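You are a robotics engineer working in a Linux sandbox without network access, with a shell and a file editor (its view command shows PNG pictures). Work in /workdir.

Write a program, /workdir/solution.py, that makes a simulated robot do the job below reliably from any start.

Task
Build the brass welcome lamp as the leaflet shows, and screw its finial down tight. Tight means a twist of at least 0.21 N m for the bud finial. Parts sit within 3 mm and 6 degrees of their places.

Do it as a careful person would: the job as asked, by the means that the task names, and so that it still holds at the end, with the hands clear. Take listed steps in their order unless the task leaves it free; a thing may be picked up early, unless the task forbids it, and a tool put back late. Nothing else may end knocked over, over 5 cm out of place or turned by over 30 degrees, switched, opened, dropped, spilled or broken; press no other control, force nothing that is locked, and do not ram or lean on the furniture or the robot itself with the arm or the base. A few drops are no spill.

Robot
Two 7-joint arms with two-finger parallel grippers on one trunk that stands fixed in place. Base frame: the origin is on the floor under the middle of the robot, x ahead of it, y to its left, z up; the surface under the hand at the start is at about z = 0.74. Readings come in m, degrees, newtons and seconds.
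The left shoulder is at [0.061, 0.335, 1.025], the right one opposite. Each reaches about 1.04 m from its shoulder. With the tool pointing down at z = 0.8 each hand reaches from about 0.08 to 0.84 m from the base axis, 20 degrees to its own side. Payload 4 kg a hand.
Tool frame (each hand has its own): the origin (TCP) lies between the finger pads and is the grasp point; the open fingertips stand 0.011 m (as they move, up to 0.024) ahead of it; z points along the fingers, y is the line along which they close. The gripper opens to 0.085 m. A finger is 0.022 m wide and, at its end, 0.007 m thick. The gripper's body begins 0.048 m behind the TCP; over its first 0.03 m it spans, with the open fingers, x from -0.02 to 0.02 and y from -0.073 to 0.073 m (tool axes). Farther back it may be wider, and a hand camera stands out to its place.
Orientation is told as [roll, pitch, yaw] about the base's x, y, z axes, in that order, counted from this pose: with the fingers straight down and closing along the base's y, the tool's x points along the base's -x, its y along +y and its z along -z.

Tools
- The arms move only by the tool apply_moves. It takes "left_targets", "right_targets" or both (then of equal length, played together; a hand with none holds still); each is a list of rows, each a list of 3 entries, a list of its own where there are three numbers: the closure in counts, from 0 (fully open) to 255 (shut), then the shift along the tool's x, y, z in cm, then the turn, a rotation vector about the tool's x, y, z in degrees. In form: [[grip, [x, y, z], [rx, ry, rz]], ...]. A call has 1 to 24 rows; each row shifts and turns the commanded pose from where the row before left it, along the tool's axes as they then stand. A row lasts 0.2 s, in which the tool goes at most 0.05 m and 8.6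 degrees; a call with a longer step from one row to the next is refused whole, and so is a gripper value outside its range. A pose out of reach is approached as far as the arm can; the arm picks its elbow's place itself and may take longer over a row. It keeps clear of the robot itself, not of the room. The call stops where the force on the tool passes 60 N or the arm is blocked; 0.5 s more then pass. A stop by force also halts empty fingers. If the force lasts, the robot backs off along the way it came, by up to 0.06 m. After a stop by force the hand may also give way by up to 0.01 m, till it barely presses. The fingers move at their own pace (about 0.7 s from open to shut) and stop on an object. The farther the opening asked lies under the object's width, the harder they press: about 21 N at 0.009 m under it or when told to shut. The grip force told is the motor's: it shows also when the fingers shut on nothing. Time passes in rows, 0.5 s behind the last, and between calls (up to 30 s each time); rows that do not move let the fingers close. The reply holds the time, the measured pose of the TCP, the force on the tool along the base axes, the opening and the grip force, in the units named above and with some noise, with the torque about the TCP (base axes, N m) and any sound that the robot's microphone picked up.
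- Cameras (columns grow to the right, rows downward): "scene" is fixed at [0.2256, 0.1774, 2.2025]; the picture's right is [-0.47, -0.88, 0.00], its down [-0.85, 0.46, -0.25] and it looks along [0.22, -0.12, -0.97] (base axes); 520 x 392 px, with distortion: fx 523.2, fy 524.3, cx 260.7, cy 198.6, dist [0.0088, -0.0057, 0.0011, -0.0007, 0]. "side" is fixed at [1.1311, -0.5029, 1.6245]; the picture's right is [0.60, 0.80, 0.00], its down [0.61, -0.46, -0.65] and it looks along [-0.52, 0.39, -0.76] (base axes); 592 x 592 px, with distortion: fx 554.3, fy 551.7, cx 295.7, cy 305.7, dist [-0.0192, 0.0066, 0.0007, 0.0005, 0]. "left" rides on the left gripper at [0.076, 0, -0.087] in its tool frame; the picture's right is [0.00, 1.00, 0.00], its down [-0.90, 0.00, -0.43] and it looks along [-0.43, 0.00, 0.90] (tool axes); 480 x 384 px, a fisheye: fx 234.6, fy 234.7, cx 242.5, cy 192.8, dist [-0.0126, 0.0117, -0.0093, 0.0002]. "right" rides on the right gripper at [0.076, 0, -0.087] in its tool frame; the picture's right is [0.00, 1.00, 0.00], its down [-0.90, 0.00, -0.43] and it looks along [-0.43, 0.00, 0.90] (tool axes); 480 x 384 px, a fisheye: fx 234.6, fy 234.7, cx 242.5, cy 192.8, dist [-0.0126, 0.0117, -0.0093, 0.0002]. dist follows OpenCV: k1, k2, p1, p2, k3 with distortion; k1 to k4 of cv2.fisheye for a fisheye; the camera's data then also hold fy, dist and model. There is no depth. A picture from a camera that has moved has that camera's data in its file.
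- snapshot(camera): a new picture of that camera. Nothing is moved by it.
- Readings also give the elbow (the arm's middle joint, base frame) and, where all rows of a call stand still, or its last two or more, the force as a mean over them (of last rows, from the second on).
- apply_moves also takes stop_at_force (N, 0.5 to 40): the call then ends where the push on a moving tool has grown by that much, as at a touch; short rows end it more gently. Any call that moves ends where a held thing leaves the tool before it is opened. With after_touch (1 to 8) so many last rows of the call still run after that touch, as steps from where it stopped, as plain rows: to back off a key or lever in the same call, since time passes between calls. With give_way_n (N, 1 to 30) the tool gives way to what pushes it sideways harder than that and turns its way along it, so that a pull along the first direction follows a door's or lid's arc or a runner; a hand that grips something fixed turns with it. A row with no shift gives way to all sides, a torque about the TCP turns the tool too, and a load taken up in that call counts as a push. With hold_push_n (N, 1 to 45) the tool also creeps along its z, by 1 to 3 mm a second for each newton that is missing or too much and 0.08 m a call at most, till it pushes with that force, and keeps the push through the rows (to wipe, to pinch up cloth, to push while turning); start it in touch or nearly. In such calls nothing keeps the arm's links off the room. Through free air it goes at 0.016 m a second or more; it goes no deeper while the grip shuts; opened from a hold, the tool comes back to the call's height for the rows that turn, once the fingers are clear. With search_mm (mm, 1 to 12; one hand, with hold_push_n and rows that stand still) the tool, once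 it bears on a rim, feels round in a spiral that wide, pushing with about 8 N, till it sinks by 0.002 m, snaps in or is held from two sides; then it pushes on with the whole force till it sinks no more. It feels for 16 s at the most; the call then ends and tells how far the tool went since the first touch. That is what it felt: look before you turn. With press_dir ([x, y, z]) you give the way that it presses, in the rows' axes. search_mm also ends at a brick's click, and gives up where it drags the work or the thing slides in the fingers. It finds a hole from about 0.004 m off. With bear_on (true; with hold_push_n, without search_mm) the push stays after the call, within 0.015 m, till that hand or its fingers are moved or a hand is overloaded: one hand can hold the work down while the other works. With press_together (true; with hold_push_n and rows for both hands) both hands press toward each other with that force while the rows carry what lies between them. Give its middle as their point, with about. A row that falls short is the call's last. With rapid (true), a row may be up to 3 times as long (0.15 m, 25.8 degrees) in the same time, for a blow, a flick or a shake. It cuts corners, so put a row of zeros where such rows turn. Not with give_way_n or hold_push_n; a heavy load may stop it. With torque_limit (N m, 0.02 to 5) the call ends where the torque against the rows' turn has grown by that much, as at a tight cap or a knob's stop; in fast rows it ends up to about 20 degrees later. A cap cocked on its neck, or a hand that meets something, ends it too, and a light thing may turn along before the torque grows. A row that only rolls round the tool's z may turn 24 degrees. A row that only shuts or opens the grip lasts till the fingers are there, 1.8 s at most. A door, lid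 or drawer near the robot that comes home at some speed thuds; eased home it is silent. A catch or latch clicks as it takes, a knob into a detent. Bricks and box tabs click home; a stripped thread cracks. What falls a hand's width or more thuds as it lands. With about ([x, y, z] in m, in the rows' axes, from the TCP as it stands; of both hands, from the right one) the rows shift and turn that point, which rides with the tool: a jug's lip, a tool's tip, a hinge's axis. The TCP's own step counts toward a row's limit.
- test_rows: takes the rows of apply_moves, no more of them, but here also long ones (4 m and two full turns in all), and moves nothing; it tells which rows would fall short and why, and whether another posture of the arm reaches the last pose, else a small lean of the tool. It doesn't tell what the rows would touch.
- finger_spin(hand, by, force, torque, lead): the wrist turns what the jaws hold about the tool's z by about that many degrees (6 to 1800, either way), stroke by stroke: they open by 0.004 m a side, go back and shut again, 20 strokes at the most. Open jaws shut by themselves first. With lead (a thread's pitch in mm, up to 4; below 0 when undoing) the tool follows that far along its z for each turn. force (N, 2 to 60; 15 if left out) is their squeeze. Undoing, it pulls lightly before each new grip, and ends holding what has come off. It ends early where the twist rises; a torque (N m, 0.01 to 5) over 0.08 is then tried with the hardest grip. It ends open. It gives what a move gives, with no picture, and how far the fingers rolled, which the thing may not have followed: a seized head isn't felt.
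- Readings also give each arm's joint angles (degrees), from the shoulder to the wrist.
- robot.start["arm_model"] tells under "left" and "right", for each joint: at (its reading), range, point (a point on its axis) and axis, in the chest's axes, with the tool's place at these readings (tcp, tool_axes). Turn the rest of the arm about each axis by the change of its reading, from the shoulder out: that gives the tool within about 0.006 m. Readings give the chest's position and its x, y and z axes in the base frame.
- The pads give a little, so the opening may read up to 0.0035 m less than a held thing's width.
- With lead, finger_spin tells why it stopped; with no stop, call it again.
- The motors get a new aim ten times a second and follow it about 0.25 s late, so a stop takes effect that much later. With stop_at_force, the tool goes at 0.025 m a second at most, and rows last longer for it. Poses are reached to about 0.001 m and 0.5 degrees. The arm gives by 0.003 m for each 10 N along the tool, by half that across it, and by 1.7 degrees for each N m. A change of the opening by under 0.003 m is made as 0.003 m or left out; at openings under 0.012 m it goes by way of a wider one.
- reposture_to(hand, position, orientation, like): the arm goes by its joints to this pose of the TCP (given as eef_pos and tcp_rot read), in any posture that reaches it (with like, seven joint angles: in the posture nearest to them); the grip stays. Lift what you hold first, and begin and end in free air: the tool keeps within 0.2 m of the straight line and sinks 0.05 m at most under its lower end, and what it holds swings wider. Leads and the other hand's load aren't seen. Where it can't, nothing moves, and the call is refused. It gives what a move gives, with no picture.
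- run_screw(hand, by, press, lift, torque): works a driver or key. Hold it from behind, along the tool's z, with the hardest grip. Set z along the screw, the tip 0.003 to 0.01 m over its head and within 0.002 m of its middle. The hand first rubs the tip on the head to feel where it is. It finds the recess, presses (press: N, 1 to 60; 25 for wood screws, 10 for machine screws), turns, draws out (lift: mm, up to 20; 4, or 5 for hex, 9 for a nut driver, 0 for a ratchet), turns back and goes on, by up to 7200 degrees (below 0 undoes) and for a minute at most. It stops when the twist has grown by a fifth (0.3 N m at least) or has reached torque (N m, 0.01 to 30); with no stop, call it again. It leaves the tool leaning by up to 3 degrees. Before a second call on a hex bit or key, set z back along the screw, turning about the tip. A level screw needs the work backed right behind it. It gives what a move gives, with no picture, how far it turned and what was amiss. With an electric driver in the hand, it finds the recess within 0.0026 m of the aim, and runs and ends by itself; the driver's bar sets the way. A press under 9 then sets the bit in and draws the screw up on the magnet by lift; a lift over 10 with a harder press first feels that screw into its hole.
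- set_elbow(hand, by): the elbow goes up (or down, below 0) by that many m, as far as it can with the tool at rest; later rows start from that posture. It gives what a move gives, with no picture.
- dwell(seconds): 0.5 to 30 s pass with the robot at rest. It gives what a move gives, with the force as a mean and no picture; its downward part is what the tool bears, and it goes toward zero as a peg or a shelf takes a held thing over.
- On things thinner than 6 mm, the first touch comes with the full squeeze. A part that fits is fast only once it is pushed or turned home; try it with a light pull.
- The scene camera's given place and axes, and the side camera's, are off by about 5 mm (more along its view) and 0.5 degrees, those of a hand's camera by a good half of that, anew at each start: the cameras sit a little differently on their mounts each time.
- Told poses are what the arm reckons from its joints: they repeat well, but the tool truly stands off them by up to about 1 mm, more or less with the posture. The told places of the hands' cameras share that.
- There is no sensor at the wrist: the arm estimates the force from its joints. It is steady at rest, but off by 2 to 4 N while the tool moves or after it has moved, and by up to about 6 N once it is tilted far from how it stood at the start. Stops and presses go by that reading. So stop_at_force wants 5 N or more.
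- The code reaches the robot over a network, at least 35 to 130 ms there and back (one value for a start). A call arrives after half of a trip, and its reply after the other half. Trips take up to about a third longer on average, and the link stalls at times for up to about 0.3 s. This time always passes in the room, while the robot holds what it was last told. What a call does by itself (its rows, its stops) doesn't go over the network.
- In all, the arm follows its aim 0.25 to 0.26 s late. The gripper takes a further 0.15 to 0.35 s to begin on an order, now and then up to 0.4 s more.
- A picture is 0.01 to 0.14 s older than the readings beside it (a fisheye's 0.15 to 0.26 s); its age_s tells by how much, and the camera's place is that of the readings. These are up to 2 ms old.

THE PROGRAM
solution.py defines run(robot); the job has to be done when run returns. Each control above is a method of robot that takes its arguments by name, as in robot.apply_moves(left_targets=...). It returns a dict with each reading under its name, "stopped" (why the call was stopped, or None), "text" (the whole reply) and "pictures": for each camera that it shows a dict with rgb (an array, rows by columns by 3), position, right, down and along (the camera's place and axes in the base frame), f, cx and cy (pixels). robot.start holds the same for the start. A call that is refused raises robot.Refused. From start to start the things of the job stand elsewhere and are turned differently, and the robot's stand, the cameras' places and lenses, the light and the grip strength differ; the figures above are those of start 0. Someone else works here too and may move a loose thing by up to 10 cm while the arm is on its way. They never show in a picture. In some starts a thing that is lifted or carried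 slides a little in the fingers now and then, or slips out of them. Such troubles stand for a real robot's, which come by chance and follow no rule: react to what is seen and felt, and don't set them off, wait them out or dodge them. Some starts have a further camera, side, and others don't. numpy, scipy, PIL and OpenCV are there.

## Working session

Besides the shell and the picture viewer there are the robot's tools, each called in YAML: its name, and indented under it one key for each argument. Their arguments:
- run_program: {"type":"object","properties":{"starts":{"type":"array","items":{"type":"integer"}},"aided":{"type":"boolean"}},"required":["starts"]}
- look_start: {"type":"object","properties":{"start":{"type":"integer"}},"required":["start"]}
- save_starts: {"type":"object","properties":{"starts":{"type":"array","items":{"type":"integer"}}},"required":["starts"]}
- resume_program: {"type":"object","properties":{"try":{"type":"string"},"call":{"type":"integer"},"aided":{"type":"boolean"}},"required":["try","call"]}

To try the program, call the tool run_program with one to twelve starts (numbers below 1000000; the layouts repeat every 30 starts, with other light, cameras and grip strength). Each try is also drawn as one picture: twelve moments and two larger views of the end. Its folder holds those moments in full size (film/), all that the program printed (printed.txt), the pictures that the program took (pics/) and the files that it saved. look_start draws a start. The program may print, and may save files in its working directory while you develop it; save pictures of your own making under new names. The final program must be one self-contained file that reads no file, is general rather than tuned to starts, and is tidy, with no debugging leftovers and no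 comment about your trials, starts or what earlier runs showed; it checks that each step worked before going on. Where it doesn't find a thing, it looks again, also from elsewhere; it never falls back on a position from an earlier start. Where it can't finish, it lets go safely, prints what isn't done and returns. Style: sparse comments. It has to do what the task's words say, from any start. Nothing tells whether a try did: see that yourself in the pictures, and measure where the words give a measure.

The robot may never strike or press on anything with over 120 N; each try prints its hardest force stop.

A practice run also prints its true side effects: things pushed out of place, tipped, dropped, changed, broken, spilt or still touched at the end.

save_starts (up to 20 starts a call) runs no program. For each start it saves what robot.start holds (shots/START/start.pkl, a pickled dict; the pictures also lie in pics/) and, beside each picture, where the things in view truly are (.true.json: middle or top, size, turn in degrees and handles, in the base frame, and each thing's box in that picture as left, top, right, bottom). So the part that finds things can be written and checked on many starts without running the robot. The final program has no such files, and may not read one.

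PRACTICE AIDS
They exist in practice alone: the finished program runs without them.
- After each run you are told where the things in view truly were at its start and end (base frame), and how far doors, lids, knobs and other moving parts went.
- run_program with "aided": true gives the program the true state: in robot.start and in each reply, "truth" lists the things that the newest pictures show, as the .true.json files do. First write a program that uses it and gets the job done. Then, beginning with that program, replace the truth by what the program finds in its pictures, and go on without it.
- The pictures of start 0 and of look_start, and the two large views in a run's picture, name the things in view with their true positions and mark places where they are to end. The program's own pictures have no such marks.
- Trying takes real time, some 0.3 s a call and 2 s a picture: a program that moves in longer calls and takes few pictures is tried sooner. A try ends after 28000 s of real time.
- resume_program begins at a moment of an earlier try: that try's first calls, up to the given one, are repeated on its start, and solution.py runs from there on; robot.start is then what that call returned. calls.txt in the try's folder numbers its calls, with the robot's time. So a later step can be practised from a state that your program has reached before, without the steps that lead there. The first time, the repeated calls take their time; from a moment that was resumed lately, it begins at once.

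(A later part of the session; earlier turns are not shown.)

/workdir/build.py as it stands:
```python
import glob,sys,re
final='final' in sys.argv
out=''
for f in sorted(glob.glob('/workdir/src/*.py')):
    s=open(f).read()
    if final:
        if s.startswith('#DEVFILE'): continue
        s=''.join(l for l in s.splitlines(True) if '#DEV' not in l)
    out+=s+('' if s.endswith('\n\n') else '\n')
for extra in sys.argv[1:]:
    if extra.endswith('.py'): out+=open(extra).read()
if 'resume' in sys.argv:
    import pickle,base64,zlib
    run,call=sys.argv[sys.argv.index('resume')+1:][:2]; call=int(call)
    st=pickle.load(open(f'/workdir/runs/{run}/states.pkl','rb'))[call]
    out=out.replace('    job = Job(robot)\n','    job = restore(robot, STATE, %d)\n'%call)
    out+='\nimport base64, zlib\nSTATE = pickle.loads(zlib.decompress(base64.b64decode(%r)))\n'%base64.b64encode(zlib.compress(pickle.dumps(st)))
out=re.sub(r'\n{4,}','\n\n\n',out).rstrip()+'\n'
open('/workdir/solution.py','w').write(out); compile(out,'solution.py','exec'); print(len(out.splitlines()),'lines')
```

```bash
cd /workdir; L=runs/020_start5/log.txt; n=$(grep -n 'fing 0' $L | head -1 | cut -d: -f1); sed -n "$((n-3)),$((n+60))p" $L | grep -v ' dwel ' | cut -c1-250 | head -34; grep -h '^spin\|^TWIST' runs/020_start[23]/log.txt | cut -c1-120
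```

```text
 .818 l appl 1  t1078 [ 555.8  -13.2 1012.8] F [ 1.   0.3 -1.1] w32.0 M [-0.01, 0.12, -0.06]   
 .819 l appl 16 {'stop_at_force': 5} t1080 [ 555.4  -13.  1004.8] F [-1.5  0.9 -1.5] w32.0 M [0.13, 0.0, -0.08]  row 11 (left hand): TOUCH 
peck 0 0 off line [-0.1 -0.2 -5.4]
 .820 l fing 0 {'by': 720, 'force': 20, 'torque': 0.252, 'lead': 1.0} t1131 [ 555.4  -12.8 1002.1] F [0.5 1.  0.1] w47.9 M [0.07, -0.03, -0.03] q [-23  47 -33  48  24  90 118] [-35  44   0  49   0  87 130]  fingers rolled: 720.0 | strokes: 5
spin [-0.1 -0.   2.6] 720.0 None
 .821 l fing 0 {'by': 720, 'force': 20, 'torque': 0.252, 'lead': 1.0} t1192 [ 555.2  -12.2 1000.4] F [ 0.8  1.  -0.8] w48.5 M [-0.15, 0.14, -0.15] q [-23  46 -31  50  22  88 119] [-35  43   0  51   0  85 131]  fingers rolled: 720.0 | strokes: 5
spin [-0.3  0.6  0.9] 720.0 None
 .822 l fing 0 {'by': 720, 'force': 20, 'torque': 0.252, 'lead': 1.0} t1253 [555.6 -12.3 999. ] F [-0.3 -0.3  0.4] w47.9 M [0.18, -0.04, -0.03] q [-22  46 -31  51  22  87 119] [-34  43   0  52   0  84 131]  fingers rolled: 720.0 | strokes: 5
spin [ 0.1  0.5 -0.5] 720.0 None
 .823 l fing 0 {'by': 720, 'force': 20, 'torque': 0.252, 'lead': 1.0} t1266 [555.7 -12.4 999.3] F [ 1.  -1.1 -0.1] w47.9 M [0.26, 0.02, -0.09] q [-22  46 -33  51  23  87 128] [-35  43   0  52   0  85 141] the twist at the wrist rose to the torque ask
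spin [ 0.2  0.4 -0.2] 2.0 the twist at the wrist rose to the torque asked for
 .824 l appl 9  t1268 [556.1 -12.5 999.1] F [-0.1  0.9  0.6] w47.9 M [-0.08, -0.06, -0.14] q [-48  45  34  53 -24  88  25] [-34  43   0  52   0  85  12]  
 .825 l appl 1  t1270 [555.7 -13.  999.2] F [-2.5  0.6 -0.5] w31.3 M [-0.16, -0.16, -0.12] q [-48  45  34  53 -24  88  25] [-34  43   0  52   0  85  12]  
 .831 l appl 24 {'torque_limit': 0.378} t1276 [555.7 -13.  999.3] F [-1.2  0.3  0.5] w31.3 M [-0.04, 0.08, 0.09] q [-48  45  34  53 -24  88  26] [-34  43   0  52   0  85  14] row 3 (left hand): the torque grew by the amount asked 
 .837 l appl 1  t1283 [555.7 -12.9 999.2] F [1.4 1.4 0. ] w46.4 M [-0.07, 0.28, 0.04] q [-48  45  34  53 -24  88  26] [-34  43   0  52   0  85  14]  
TWIST -0.1 0.08600000000000001 0.057999999999999996
 .843 l fing 0 {'by': 720, 'force': 20, 'torque': 0.252, 'lead': 1.0} t1300 [555.7 -13.  999.7] F [ 1.4  0.3 -0.5] w47.3 M [0.19, 0.27, -0.13] q [-47  44  33  52 -23  88  28] [-34  43   0  52  -1  85  15] the twist at the wrist rose to the torque ask
spin [ 0.2 -0.2  0.2] 1.0 the twist at the wrist rose to the torque asked for
 .844 l appl 2  t1301 [555.6 -12.9 999.7] F [ 1.4 -0.1  0.9] w47.3 M [0.26, 0.08, -0.18] q [-50  46  40  52 -28  89   3] [-34  43   0  51  -1  85 -12]  
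 .845 l appl 1  t1303 [ 555.6  -12.4 1000.4] F [1.4 0.1 1. ] w30.4 M [0.2, 0.03, -0.16] q [-50  46  40  52 -28  89   3] [-34  43   0  51  -1  85 -12]  
 .851 l appl 24 {'torque_limit': 0.378} t1309 [ 555.6  -12.4 1000.4] F [ 0.2  0.4 -0.1] w30.4 M [0.06, 0.16, -0.27] q [-50  46  40  52 -28  89   4] [-34  43   0  51  -1  85 -11] row 3 (left hand): the torque grew by the amount asked 
 .857 l appl 1  t1316 [ 555.6  -12.4 1000.4] F [ 0.4  0.7 -1. ] w46.4 M [0.09, 0.07, -0.12] q [-50  46  40  52 -28  89   4] [-34  43   0  51  -1  85 -11]  
TWIST -0.17400000000000002 -0.17200000000000001 -0.11000000000000001
 .863 l fing 0 {'by': 720, 'force': 20, 'torque': 0.252, 'lead': 1.0} t1333 [ 555.5  -12.6 1000.6] F [ 1.2 -1.4  0.1] w45.6 M [0.45, 0.19, -0.03] q [-49  46  38  52 -27  89   6] [-34  43   0  51  -1  85  -8] the twist at the wrist rose to the torque 
spin [0.  0.2 1.1] 1.0 the twist at the wrist rose to the torque asked for
 .864 l appl 1  t1334 [ 555.9  -12.2 1000.1] F [ 1.9 -0.4  0.3] w45.6 M [0.33, 0.19, -0.06] q [-50  46  39  52 -28  89   1] [-34  43   0  51   0  85 -14]  
 .865 l appl 1  t1336 [ 555.7  -12.5 1000.2] F [ 0.7 -1.   0. ] w31.3 M [0.19, 0.14, -0.16] q [-50  46  39  52 -28  89   1] [-34  43   0  51  -1  85 -14]  
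 .871 l appl 24 {'torque_limit': 0.378} t1344 [ 555.7  -12.6 1000.9] F [-0.7  0.4  0.1] w30.4 M [-0.04, -0.05, -0.25] q [-49  46  38  52 -26  89   6] [-34  43   0  51   0  86  -9] row 8 (left hand): the torque grew by the amount asked 
spin [0.3 0.1 2.5] 720.0 None
spin [0.3 0.5 1.4] 720.0 None
spin [ 0.6 -0.2 -1.7] 720.0 None
spin [ 0.7 -0.2 -1.8] 2.0 the twist at the wrist rose to the torque asked for
TWIST -0.09 -0.003999999999999999 -0.03
spin [0.1 0.4 0.7] 1.0 the twist at the wrist rose to the torque asked for
TWIST -0.024 -0.156 -0.07400000000000001
spin [0.4 0.2 1.5] 1.0 the twist at the wrist rose to the torque asked for
TWIST 0.078 -0.004000000000000001 0.05600000000000001
spin [ 0.2 -0.1  3.3] 720.0 None
spin [ 0.2 -0.2  1. ] 720.0 None
spin [ 0.6 -0.5 -1.1] 720.0 None
spin [ 0.9 -0.8 -0.9] 21.0 the twist at the wrist rose to the torque asked for
TWIST -0.122 0.04 0.14
spin [-0.2  0.2  1.1] 2.0 the twist at the wrist rose to the torque asked for
TWIST 0.08199999999999999 0.048 0.152
spin [-0.3  0.   1.2] 1.0 the twist at the wrist rose to the torque asked for
TWIST 0.014000000000000002 0.09000000000000001 0.1
```

```bash
cd /workdir; cat > solution.py <<'E'
import numpy as np
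def run(robot):
    def truth():
        t=robot.snapshot(camera='left').get('truth',[])
        return [(x['name'][:6],[v for k,v in x.items() if 'turn' in k or 'yaw' in k][0]) for x in t if any(w in x['name'] for w in ('finial','foot','small','hex'))] , len(t), t[-1]['name']
    def show(tag,r,t=False):
        print(tag,'yaw %.1f'%r['left_tcp_rot'][2],'Mz %.2f'%r['left_moment'][2],'g %.0f'%r['left_gripper_force'],(r['stopped'] or '')[:30],truth() if t else '')
    def roll(g,a,n=1): return robot.apply_moves(left_targets=[[g,[0,0,0],[0,0,a]]]*n+[[g,[0,0,0],[0,0,0]]]*3)
    show('open',roll(110,0),1)
    show('shut',roll(255,0),1)
    for k in range(6): show('shut+',roll(255,2),k%2)
    show('open',roll(110,0),1)
    show('shut',roll(255,0))
    for k in range(4): show('shut+',roll(255,2),k==3)
    show('open',roll(110,0))
    show('shut',roll(255,0))
    for k in range(7): show('shut-',roll(255,-2),k%2)
E
```

```text
(no output)
```

resume_program:
  try: "020_start5"
  call: 823
  aided: true

```text
start 5: the program ran to its end; ended at 1300 s after 33 calls; force stops 0; side effects: wl finial is still touched; picture: runs/021_start5/film.png
truly, at the start (base frame, m): lamp foot middle [0.556, -0.013, 0.858], turned -89.0 degrees; bell sleeve middle [0.348, -0.038, 0.758], turned -33.0 degrees; large drip dish middle [0.568, 0.193, 0.749], turned -104.0 degrees; ball sleeve middle [0.664, -0.051, 0.76], turned -88.0 degrees; arm hub middle [0.365, 0.247, 0.752], turned 54.0 degrees; lamp arm middle [0.454, -0.049, 0.75], turned 90.0 degrees; oil cup middle [0.704, -0.141, 0.753], turned -80.0 degrees; lamp arm middle [0.482, -0.502, 0.75], turned -167.0 degrees; oil cup middle [0.551, -0.394, 0.753], turned 178.0 degrees; lamp arm middle [0.338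, -0.326, 0.75], turned -15.0 degrees; oil cup middle [0.613, -0.181, 0.753], turned -154.0 degrees; lamp arm middle [0.353, -0.457, 0.75], turned 71.0 degrees; oil cup middle [0.504, -0.147, 0.753], turned -27.0 degrees; lamp arm middle [0.537, -0.27, 0.748], turned 159.0 degrees; oil cup middle [0.617, -0.491, 0.753], turned 158.0 degrees; lamp arm middle [0.443, -0.41, 0.765], turned 0.0 degrees
truly, at the end (base frame, m): lamp foot middle [0.556, -0.013, 0.858], turned -89.0 degrees; bell sleeve middle [0.556, -0.013, 0.785], turned -78.0 degrees; large drip dish middle [0.556, -0.012, 0.812], turned -112.0 degrees; ball sleeve middle [0.556, -0.013, 0.841], turned -89.0 degrees; arm hub middle [0.556, -0.013, 0.873], turned 120.0 degrees; lamp arm middle [0.527, -0.064, 0.883], turned -120.0 degrees; oil cup middle [0.704, -0.141, 0.753], turned -80.0 degrees; lamp arm middle [0.497, -0.013, 0.883], turned -180.0 degrees; oil cup middle [0.551, -0.394, 0.753], turned 178.0 degrees; lamp arm middle [0.586, 0.038, 0.883], turned 60.0 degrees; oil cup middle [0.613, -0.181, 0.753], turned -154.0 degrees; lamp arm middle [0.527, 0.038, 0.883], turned 120.0 degrees; oil cup middle [0.504, -0.147, 0.753], turned -27.0 degrees; lamp arm middle [0.616, -0.013, 0.883], turned 0.0 degrees; oil cup middle [0.617, -0.491, 0.753], turned 158.0 degrees; lamp arm middle [0.586, -0.064, 0.883], turned -60.0 degrees
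open yaw 4.8 Mz -0.08 g 0  ([('lamp f', -89.0)], 16, 'lamp arm')
shut yaw 4.8 Mz -0.06 g 44  ([('lamp f', -89.0)], 16, 'lamp arm')
shut+ yaw 3.2 Mz 0.24 g 44  
shut+ yaw 1.1 Mz 0.16 g 44  ([('lamp f', -89.0)], 16, 'lamp arm')
shut+ yaw -0.8 Mz 0.06 g 44  
shut+ yaw -2.6 Mz 0.11 g 44  ([('lamp f', -89.0)], 16, 'lamp arm')
shut+ yaw -4.8 Mz 0.20 g 44  
shut+ yaw -6.6 Mz 0.15 g 44  ([('lamp f', -89.0)], 16, 'lamp arm')
open yaw -7.1 Mz -0.13 g 0  ([('lamp f', -89.0)], 16, 'lamp arm')
shut yaw -7.1 Mz -0.15 g 44  
shut+ yaw -8.6 Mz 0.22 g 44  
shut+ yaw -10.9 Mz 0.23 g 44  
shut+ yaw -12.7 Mz 0.15 g 44  
shut+ yaw -14.9 Mz 0.11 g 44  ([('lamp f', -89.0)], 16, 'lamp arm')
open yaw -15.4 Mz -0.18 g 0  
shut yaw -15.4 Mz -0.20 g 43  
shut- yaw -13.8 Mz -0.31 g 44  
shut- yaw -11.6 Mz -0.44 g 44  ([('lamp f', -89.0)], 16, 'lamp arm')
shut- yaw -9.7 Mz -0.44 g 44  
shut- yaw -7.7 Mz -0.34 g 44  ([('lamp f', -89.0)], 16, 'lamp arm')
shut- yaw -5.8 Mz -0.32 g 44  
shut- yaw -3.6 Mz -0.38 g 44  ([('lamp f', -89.0)], 16, 'lamp arm')
shut- yaw -1.7 Mz -0.31 g 43
```

```bash
cd /workdir; cat > solution.py <<'E'
import numpy as np
def run(robot):
    r=robot.reposture_to(hand='right',position=[0.48,-0.30,1.09],orientation=[0,-97,76])
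    def truth():
        t=robot.snapshot(camera='right').get('truth',[])
        return [(x['name'][:6],[v for k,v in x.items() if 'turn' in k or 'yaw' in k][0]) for x in t if any(w in x['name'] for w in ('finial','small','hex'))] or len(t)
    def show(tag,r,t=True):
        print(tag,'y%.1f'%r['left_tcp_rot'][2],'M%.2f'%r['left_moment'][2],'w%.1f'%(r['left_width']*1000),(r['stopped'] or '')[:12],truth() if t else '')
    def roll(g,a,n=1): return robot.apply_moves(left_targets=[[g,[0,0,0],[0,0,a]]]*n+[[g,[0,0,0],[0,0,0]]]*3)
    print([x for x in robot.snapshot(camera='right').get('truth',[]) if 'finial' in x['name']])
    show('open',roll(110,0))
    show('shut',roll(255,0))
    for k in range(3): show('+2',roll(255,2))
    for k in range(3): show('+4',roll(255,4))
    show('open',roll(110,0))
    for tq in (0.3,0.45,0.7):
        r=robot.finger_spin(hand='left',by=60,force=60,torque=tq,lead=1.0); show('spin %.2f rolled %s'%(tq,r.get('fingers rolled')),r)
    show('shut',roll(255,0))
    for k in range(5): show('-4',roll(255,-4))
    show('open',roll(110,0))
E
```

```text
(no output)
```

resume_program:
  try: "020_start5"
  call: 823
  aided: true

```text
start 5: the program crashed; ended at 1266 s after 1 calls; force stops 0; side effects: none; picture: runs/022_start5/film.png
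truly, at the start (base frame, m): lamp foot middle [0.556, -0.013, 0.858], turned -89.0 degrees; bell sleeve middle [0.348, -0.038, 0.758], turned -33.0 degrees; large drip dish middle [0.568, 0.193, 0.749], turned -104.0 degrees; ball sleeve middle [0.664, -0.051, 0.76], turned -88.0 degrees; arm hub middle [0.365, 0.247, 0.752], turned 54.0 degrees; lamp arm middle [0.454, -0.049, 0.75], turned 90.0 degrees; oil cup middle [0.704, -0.141, 0.753], turned -80.0 degrees; lamp arm middle [0.482, -0.502, 0.75], turned -167.0 degrees; oil cup middle [0.551, -0.394, 0.753], turned 178.0 degrees; lamp arm middle [0.338, -0.326, 0.75], turned -15.0 degrees; oil cup middle [0.613, -0.181, 0.753], turned -154.0 degrees; lamp arm middle [0.353, -0.457, 0.75], turned 71.0 degrees; oil cup middle [0.504, -0.147, 0.753], turned -27.0 degrees; lamp arm middle [0.537, -0.27, 0.748], turned 159.0 degrees; oil cup middle [0.617, -0.491, 0.753], turned 158.0 degrees; lamp arm middle [0.443, -0.41, 0.765], turned 0.0 degrees
truly, at the end (base frame, m): lamp foot middle [0.556, -0.013, 0.858], turned -89.0 degrees; large drip dish middle [0.556, -0.012, 0.812], turned -112.0 degrees; ball sleeve middle [0.556, -0.013, 0.841], turned -89.0 degrees; arm hub middle [0.556, -0.013, 0.873], turned 120.0 degrees; lamp arm middle [0.527, -0.064, 0.883], turned -120.0 degrees; oil cup middle [0.704, -0.141, 0.753], turned -80.0 degrees; lamp arm middle [0.497, -0.013, 0.883], turned -180.0 degrees; oil cup middle [0.551, -0.394, 0.753], turned 178.0 degrees; lamp arm middle [0.586, 0.038, 0.883], turned 60.0 degrees; oil cup middle [0.613, -0.181, 0.753], turned -154.0 degrees; lamp arm middle [0.527, 0.038, 0.883], turned 120.0 degrees; oil cup middle [0.504, -0.147, 0.753], turned -27.0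 degrees; lamp arm middle [0.616, -0.012, 0.883], turned 0.0 degrees; oil cup middle [0.617, -0.491, 0.753], turned 158.0 degrees; lamp arm middle [0.586, -0.064, 0.883], turned -60.0 degrees; oil cup middle [0.63, -0.302, 0.753], turned -113.0 degrees
Traceback (most recent call last):
  File "solution.py", line 3, in run
    r=robot.reposture_to(hand='right',position=[0.48,-0.30,1.09],orientation=[0,-97,76])
Refused: it found no way there; nothing moved
```

```bash
cd /workdir; python3 - <<'E'
s=open('solution.py').read()
s=s.replace("""    r=robot.reposture_to(hand='right',position=[0.48,-0.30,1.09],orientation=[0,-97,76])
""","""    for p,o in (([0.62,-0.40,1.10],[0,-97,60]),([0.6,-0.40,1.1],[0,-97,45]),([0.55,-0.40,1.10],[0,-97,76]),([0.55,-0.42,1.10],[0,-97,40]),([0.5,-0.45,1.10],[0,-97,30])):
        try:
            r=robot.reposture_to(hand='right',position=p,orientation=o); print(p,o); break
        except robot.Refused as e: pass
    else:
        print(robot.start['right_tcp_rot'],robot.start['right_joint angles'])
        for rows in ([[0,[0,0,0],[0,0,-8]]]*13,[[0,[0,0,0],[0,-8,0]]]*12):
            r=robot.apply_moves(right_targets=rows); print(r['right_tcp_rot'],r['stopped'])
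""")
open('solution.py','w').write(s)
E
```

```text
(no output)
```

resume_program:
  try: "020_start5"
  call: 823
  aided: true

```text
start 5: the program ran to its end; ended at 1346 s after 46 calls; force stops 0; side effects: none; picture: runs/023_start5/film.png
truly, at the start (base frame, m): lamp foot middle [0.556, -0.013, 0.858], turned -89.0 degrees; bell sleeve middle [0.348, -0.038, 0.758], turned -33.0 degrees; large drip dish middle [0.568, 0.193, 0.749], turned -104.0 degrees; ball sleeve middle [0.664, -0.051, 0.76], turned -88.0 degrees; arm hub middle [0.365, 0.247, 0.752], turned 54.0 degrees; lamp arm middle [0.454, -0.049, 0.75], turned 90.0 degrees; oil cup middle [0.704, -0.141, 0.753], turned -80.0 degrees; lamp arm middle [0.482, -0.502, 0.75], turned -167.0 degrees; oil cup middle [0.551, -0.394, 0.753], turned 178.0 degrees; lamp arm middle [0.338, -0.326, 0.75], turned -15.0 degrees; oil cup middle [0.613, -0.181, 0.753], turned -154.0 degrees; lamp arm middle [0.353, -0.457, 0.75], turned 71.0 degrees; oil cup middle [0.504, -0.147, 0.753], turned -27.0 degrees; lamp arm middle [0.537, -0.27, 0.748], turned 159.0 degrees; oil cup middle [0.617, -0.491, 0.753], turned 158.0 degrees; lamp arm middle [0.443, -0.41, 0.765], turned 0.0 degrees
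truly, at the end (base frame, m): lamp foot middle [0.556, -0.013, 0.858], turned -89.0 degrees; large drip dish middle [0.556, -0.012, 0.812], turned -112.0 degrees; arm hub middle [0.556, -0.013, 0.873], turned 120.0 degrees; lamp arm middle [0.527, -0.064, 0.883], turned -120.0 degrees; oil cup middle [0.704, -0.141, 0.753], turned -80.0 degrees; lamp arm middle [0.497, -0.013, 0.883], turned -180.0 degrees; oil cup middle [0.551, -0.394, 0.753], turned 178.0 degrees; lamp arm middle [0.586, 0.038, 0.883], turned 60.0 degrees; oil cup middle [0.613, -0.181, 0.753], turned -154.0 degrees; lamp arm middle [0.527, 0.038, 0.883], turned 120.0 degrees; oil cup middle [0.504, -0.147, 0.753], turned -27.0 degrees; lamp arm middle [0.616, -0.012, 0.883], turned 0.0 degrees; oil cup middle [0.617, -0.491, 0.753], turned 158.0 degrees; lamp arm middle [0.586, -0.064, 0.883], turned -60.0 degrees; oil cup middle [0.63, -0.302, 0.753], turned -113.0 degrees; locking collar middle [0.555, -0.013, 0.893], turned -2.0 degrees
[0.0, 0.0, 179.7] [-27.2, 5.5, -2.1, 88.9, 0.2, 85.6, 24.9]
[-0.1, 0.2, -76.1] None
[179.7, -83.9, 103.9] None
[]
open y4.8 M0.03 w47.9  16
shut y4.8 M0.00 w31.6  16
+2 y3.1 M0.20 w31.6  16
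+2 y1.3 M0.13 w31.6  16
+2 y-0.7 M0.07 w31.6  16
+4 y-4.8 M0.22 w31.6  16
+4 y-8.7 M0.20 w31.6  16
+4 y-12.6 M0.10 w31.6  16
open y-13.2 M-0.13 w48.8  16
spin 0.30 rolled 2.0 y30.0 M-0.09 w47.6 the twist at 16
spin 0.45 rolled 1.0 y25.3 M-0.17 w45.2 the twist at 16
spin 0.70 rolled 1.0 y8.0 M-0.13 w45.2 the twist at 16
shut y8.0 M-0.11 w29.9  16
-4 y11.1 M-0.62 w30.4  16
-4 y15.1 M-0.51 w30.4  16
-4 y19.2 M-0.43 w30.4  16
-4 y23.1 M-0.61 w30.4  16
-4 y27.4 M-0.29 w30.4  16
open y28.0 M-0.02 w48.5  16
```

```bash
cd /workdir; ls runs/023_start5/pics | tail -4; python3 - <<'E'
import glob,cv2
f=sorted(glob.glob('runs/023_start5/pics/*right.png'))[-1]
cv2.imwrite('v/d.png',cv2.imread(f))
E
```

```text
924_right.json
924_right.png
926_right.json
926_right.png
```

View /workdir/v/d.png

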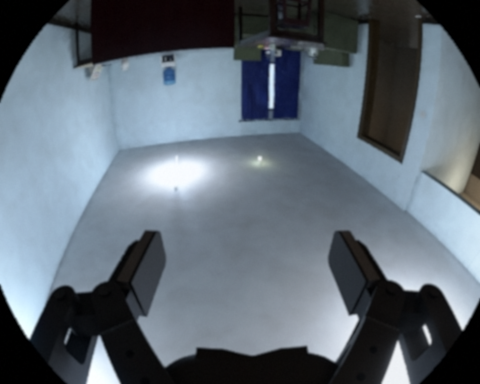

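```bash
cd /workdir; cat > solution.py <<'E'
import numpy as np
def run(robot):
    def roll(g,a,n=1): return robot.apply_moves(left_targets=[[g,[0,0,0],[0,0,a]]]*n+[[g,[0,0,0],[0,0,0]]]*3)
    def series(tag,g,a,n,count):
        y=roll(g,0); out=['%.2f/%.1f'%(y['left_moment'][2],y['left_width']*1000)]
        for k in range(count):
            r=roll(g,a,n); out.append('%.2f/%.1f'%(r['left_moment'][2],r['left_width']*1000))
        o=roll(110,0); print(tag,' '.join(out),'| open %.2f spring %.1f'%(o['left_moment'][2],o['left_tcp_rot'][2]-r['left_tcp_rot'][2]))
    roll(110,-20,8)
    series('+10',255,5,2,14)
    series('-10',255,-5,2,20)
    series('+10',255,5,2,20)
E
```

```text
(no output)
```

resume_program:
  try: "020_start5"
  call: 823

```text
start 5: the program ran to its end; ended at 1364 s after 61 calls; force stops 0; side effects: none; picture: runs/024_start5/film.png
truly, at the start (base frame, m): lamp foot middle [0.556, -0.013, 0.858], turned -89.0 degrees; bell sleeve middle [0.348, -0.038, 0.758], turned -33.0 degrees; large drip dish middle [0.568, 0.193, 0.749], turned -104.0 degrees; ball sleeve middle [0.664, -0.051, 0.76], turned -88.0 degrees; arm hub middle [0.365, 0.247, 0.752], turned 54.0 degrees; lamp arm middle [0.454, -0.049, 0.75], turned 90.0 degrees; oil cup middle [0.704, -0.141, 0.753], turned -80.0 degrees; lamp arm middle [0.482, -0.502, 0.75], turned -167.0 degrees; oil cup middle [0.551, -0.394, 0.753], turned 178.0 degrees; lamp arm middle [0.338, -0.326, 0.75], turned -15.0 degrees; oil cup middle [0.613, -0.181, 0.753], turned -154.0 degrees; lamp arm middle [0.353, -0.457, 0.75], turned 71.0 degrees; oil cup middle [0.504, -0.147, 0.753], turned -27.0 degrees; lamp arm middle [0.537, -0.27, 0.748], turned 159.0 degrees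; oil cup middle [0.617, -0.491, 0.753], turned 158.0 degrees; lamp arm middle [0.443, -0.41, 0.765], turned 0.0 degrees
truly, at the end (base frame, m): lamp foot middle [0.556, -0.013, 0.858], turned -90.0 degrees; large drip dish middle [0.556, -0.012, 0.812], turned -113.0 degrees; ball sleeve middle [0.556, -0.013, 0.841], turned -89.0 degrees; arm hub middle [0.557, -0.013, 0.873], turned 120.0 degrees; lamp arm middle [0.527, -0.064, 0.883], turned -121.0 degrees; oil cup middle [0.704, -0.141, 0.753], turned -80.0 degrees; lamp arm middle [0.497, -0.013, 0.883], turned 180.0 degrees; oil cup middle [0.551, -0.394, 0.753], turned 178.0 degrees; lamp arm middle [0.587, 0.038, 0.883], turned 60.0 degrees; oil cup middle [0.613, -0.181, 0.753], turned -154.0 degrees; lamp arm middle [0.527, 0.039, 0.883], turned 120.0 degrees; oil cup middle [0.504, -0.147, 0.753], turned -27.0 degrees; lamp arm middle [0.616, -0.013, 0.883], turned 0.0 degrees; oil cup middle [0.617, -0.491, 0.753], turned 158.0 degrees; lamp arm middle [0.586, -0.064, 0.883], turned -60.0 degrees; oil cup middle [0.63, -0.302, 0.753], turned -113.0 degrees
+10 0.00/30.8 0.30/30.4 0.19/30.4 0.22/30.4 0.40/30.4 0.41/30.4 0.68/30.8 0.62/30.8 0.59/31.6 0.10/31.6 0.22/30.4 0.60/31.3 0.42/31.6 0.19/31.3 0.52/30.4 | open -0.05 spring -0.1
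-10 -0.05/30.4 -0.73/30.4 -0.69/30.4 -0.60/30.4 -0.36/30.4 -0.31/30.4 -0.27/30.4 -0.15/30.4 -0.19/30.4 -0.08/30.4 -0.12/30.4 -0.14/30.4 0.02/30.4 -0.06/30.4 -0.14/30.4 -0.27/30.4 -0.04/30.4 0.01/30.4 -0.17/30.4 -0.04/30.4 -0.06/30.4 | open -0.04 spring 0.1
+10 -0.04/30.4 0.00/30.4 -0.09/30.4 -0.13/30.4 -0.16/30.4 -0.01/30.4 0.04/30.4 -0.19/30.4 0.03/30.4 -0.09/30.4 -0.04/30.4 -0.04/30.4 0.04/30.4 0.08/30.4 0.14/30.4 0.22/29.9 0.51/29.9 0.41/29.9 0.62/30.4 0.72/30.4 0.86/30.8 | open -0.04 spring -2.0
```

```bash
cd /workdir && python3 build.py && wc -l solution.py src/* && ls
```

```text
1886 lines
  1886 solution.py
   102 src/a_geometry.py
   175 src/b_shapes.py
   299 src/c_vision.py
   241 src/d_survey.py
   251 src/e_hand.py
   145 src/f_plan.py
   621 src/g_job.py
    49 src/z_devlog.py
  3769 total
base.py
build.py
dev.py
devfit.py
dump.py
ex1.py
ex2.py
ex3.py
ex4.py
fake.py
geo.py
leaf.py
mont.py
ortho.py
pics
rect.py
rep.py
runs
shapefit.py
shots
solution.py
src
st.py
start0
t1.py
t2.py
t3.py
t4.py
t5.py
t6.py
t7.py
truth.py
v
xbase.py
```

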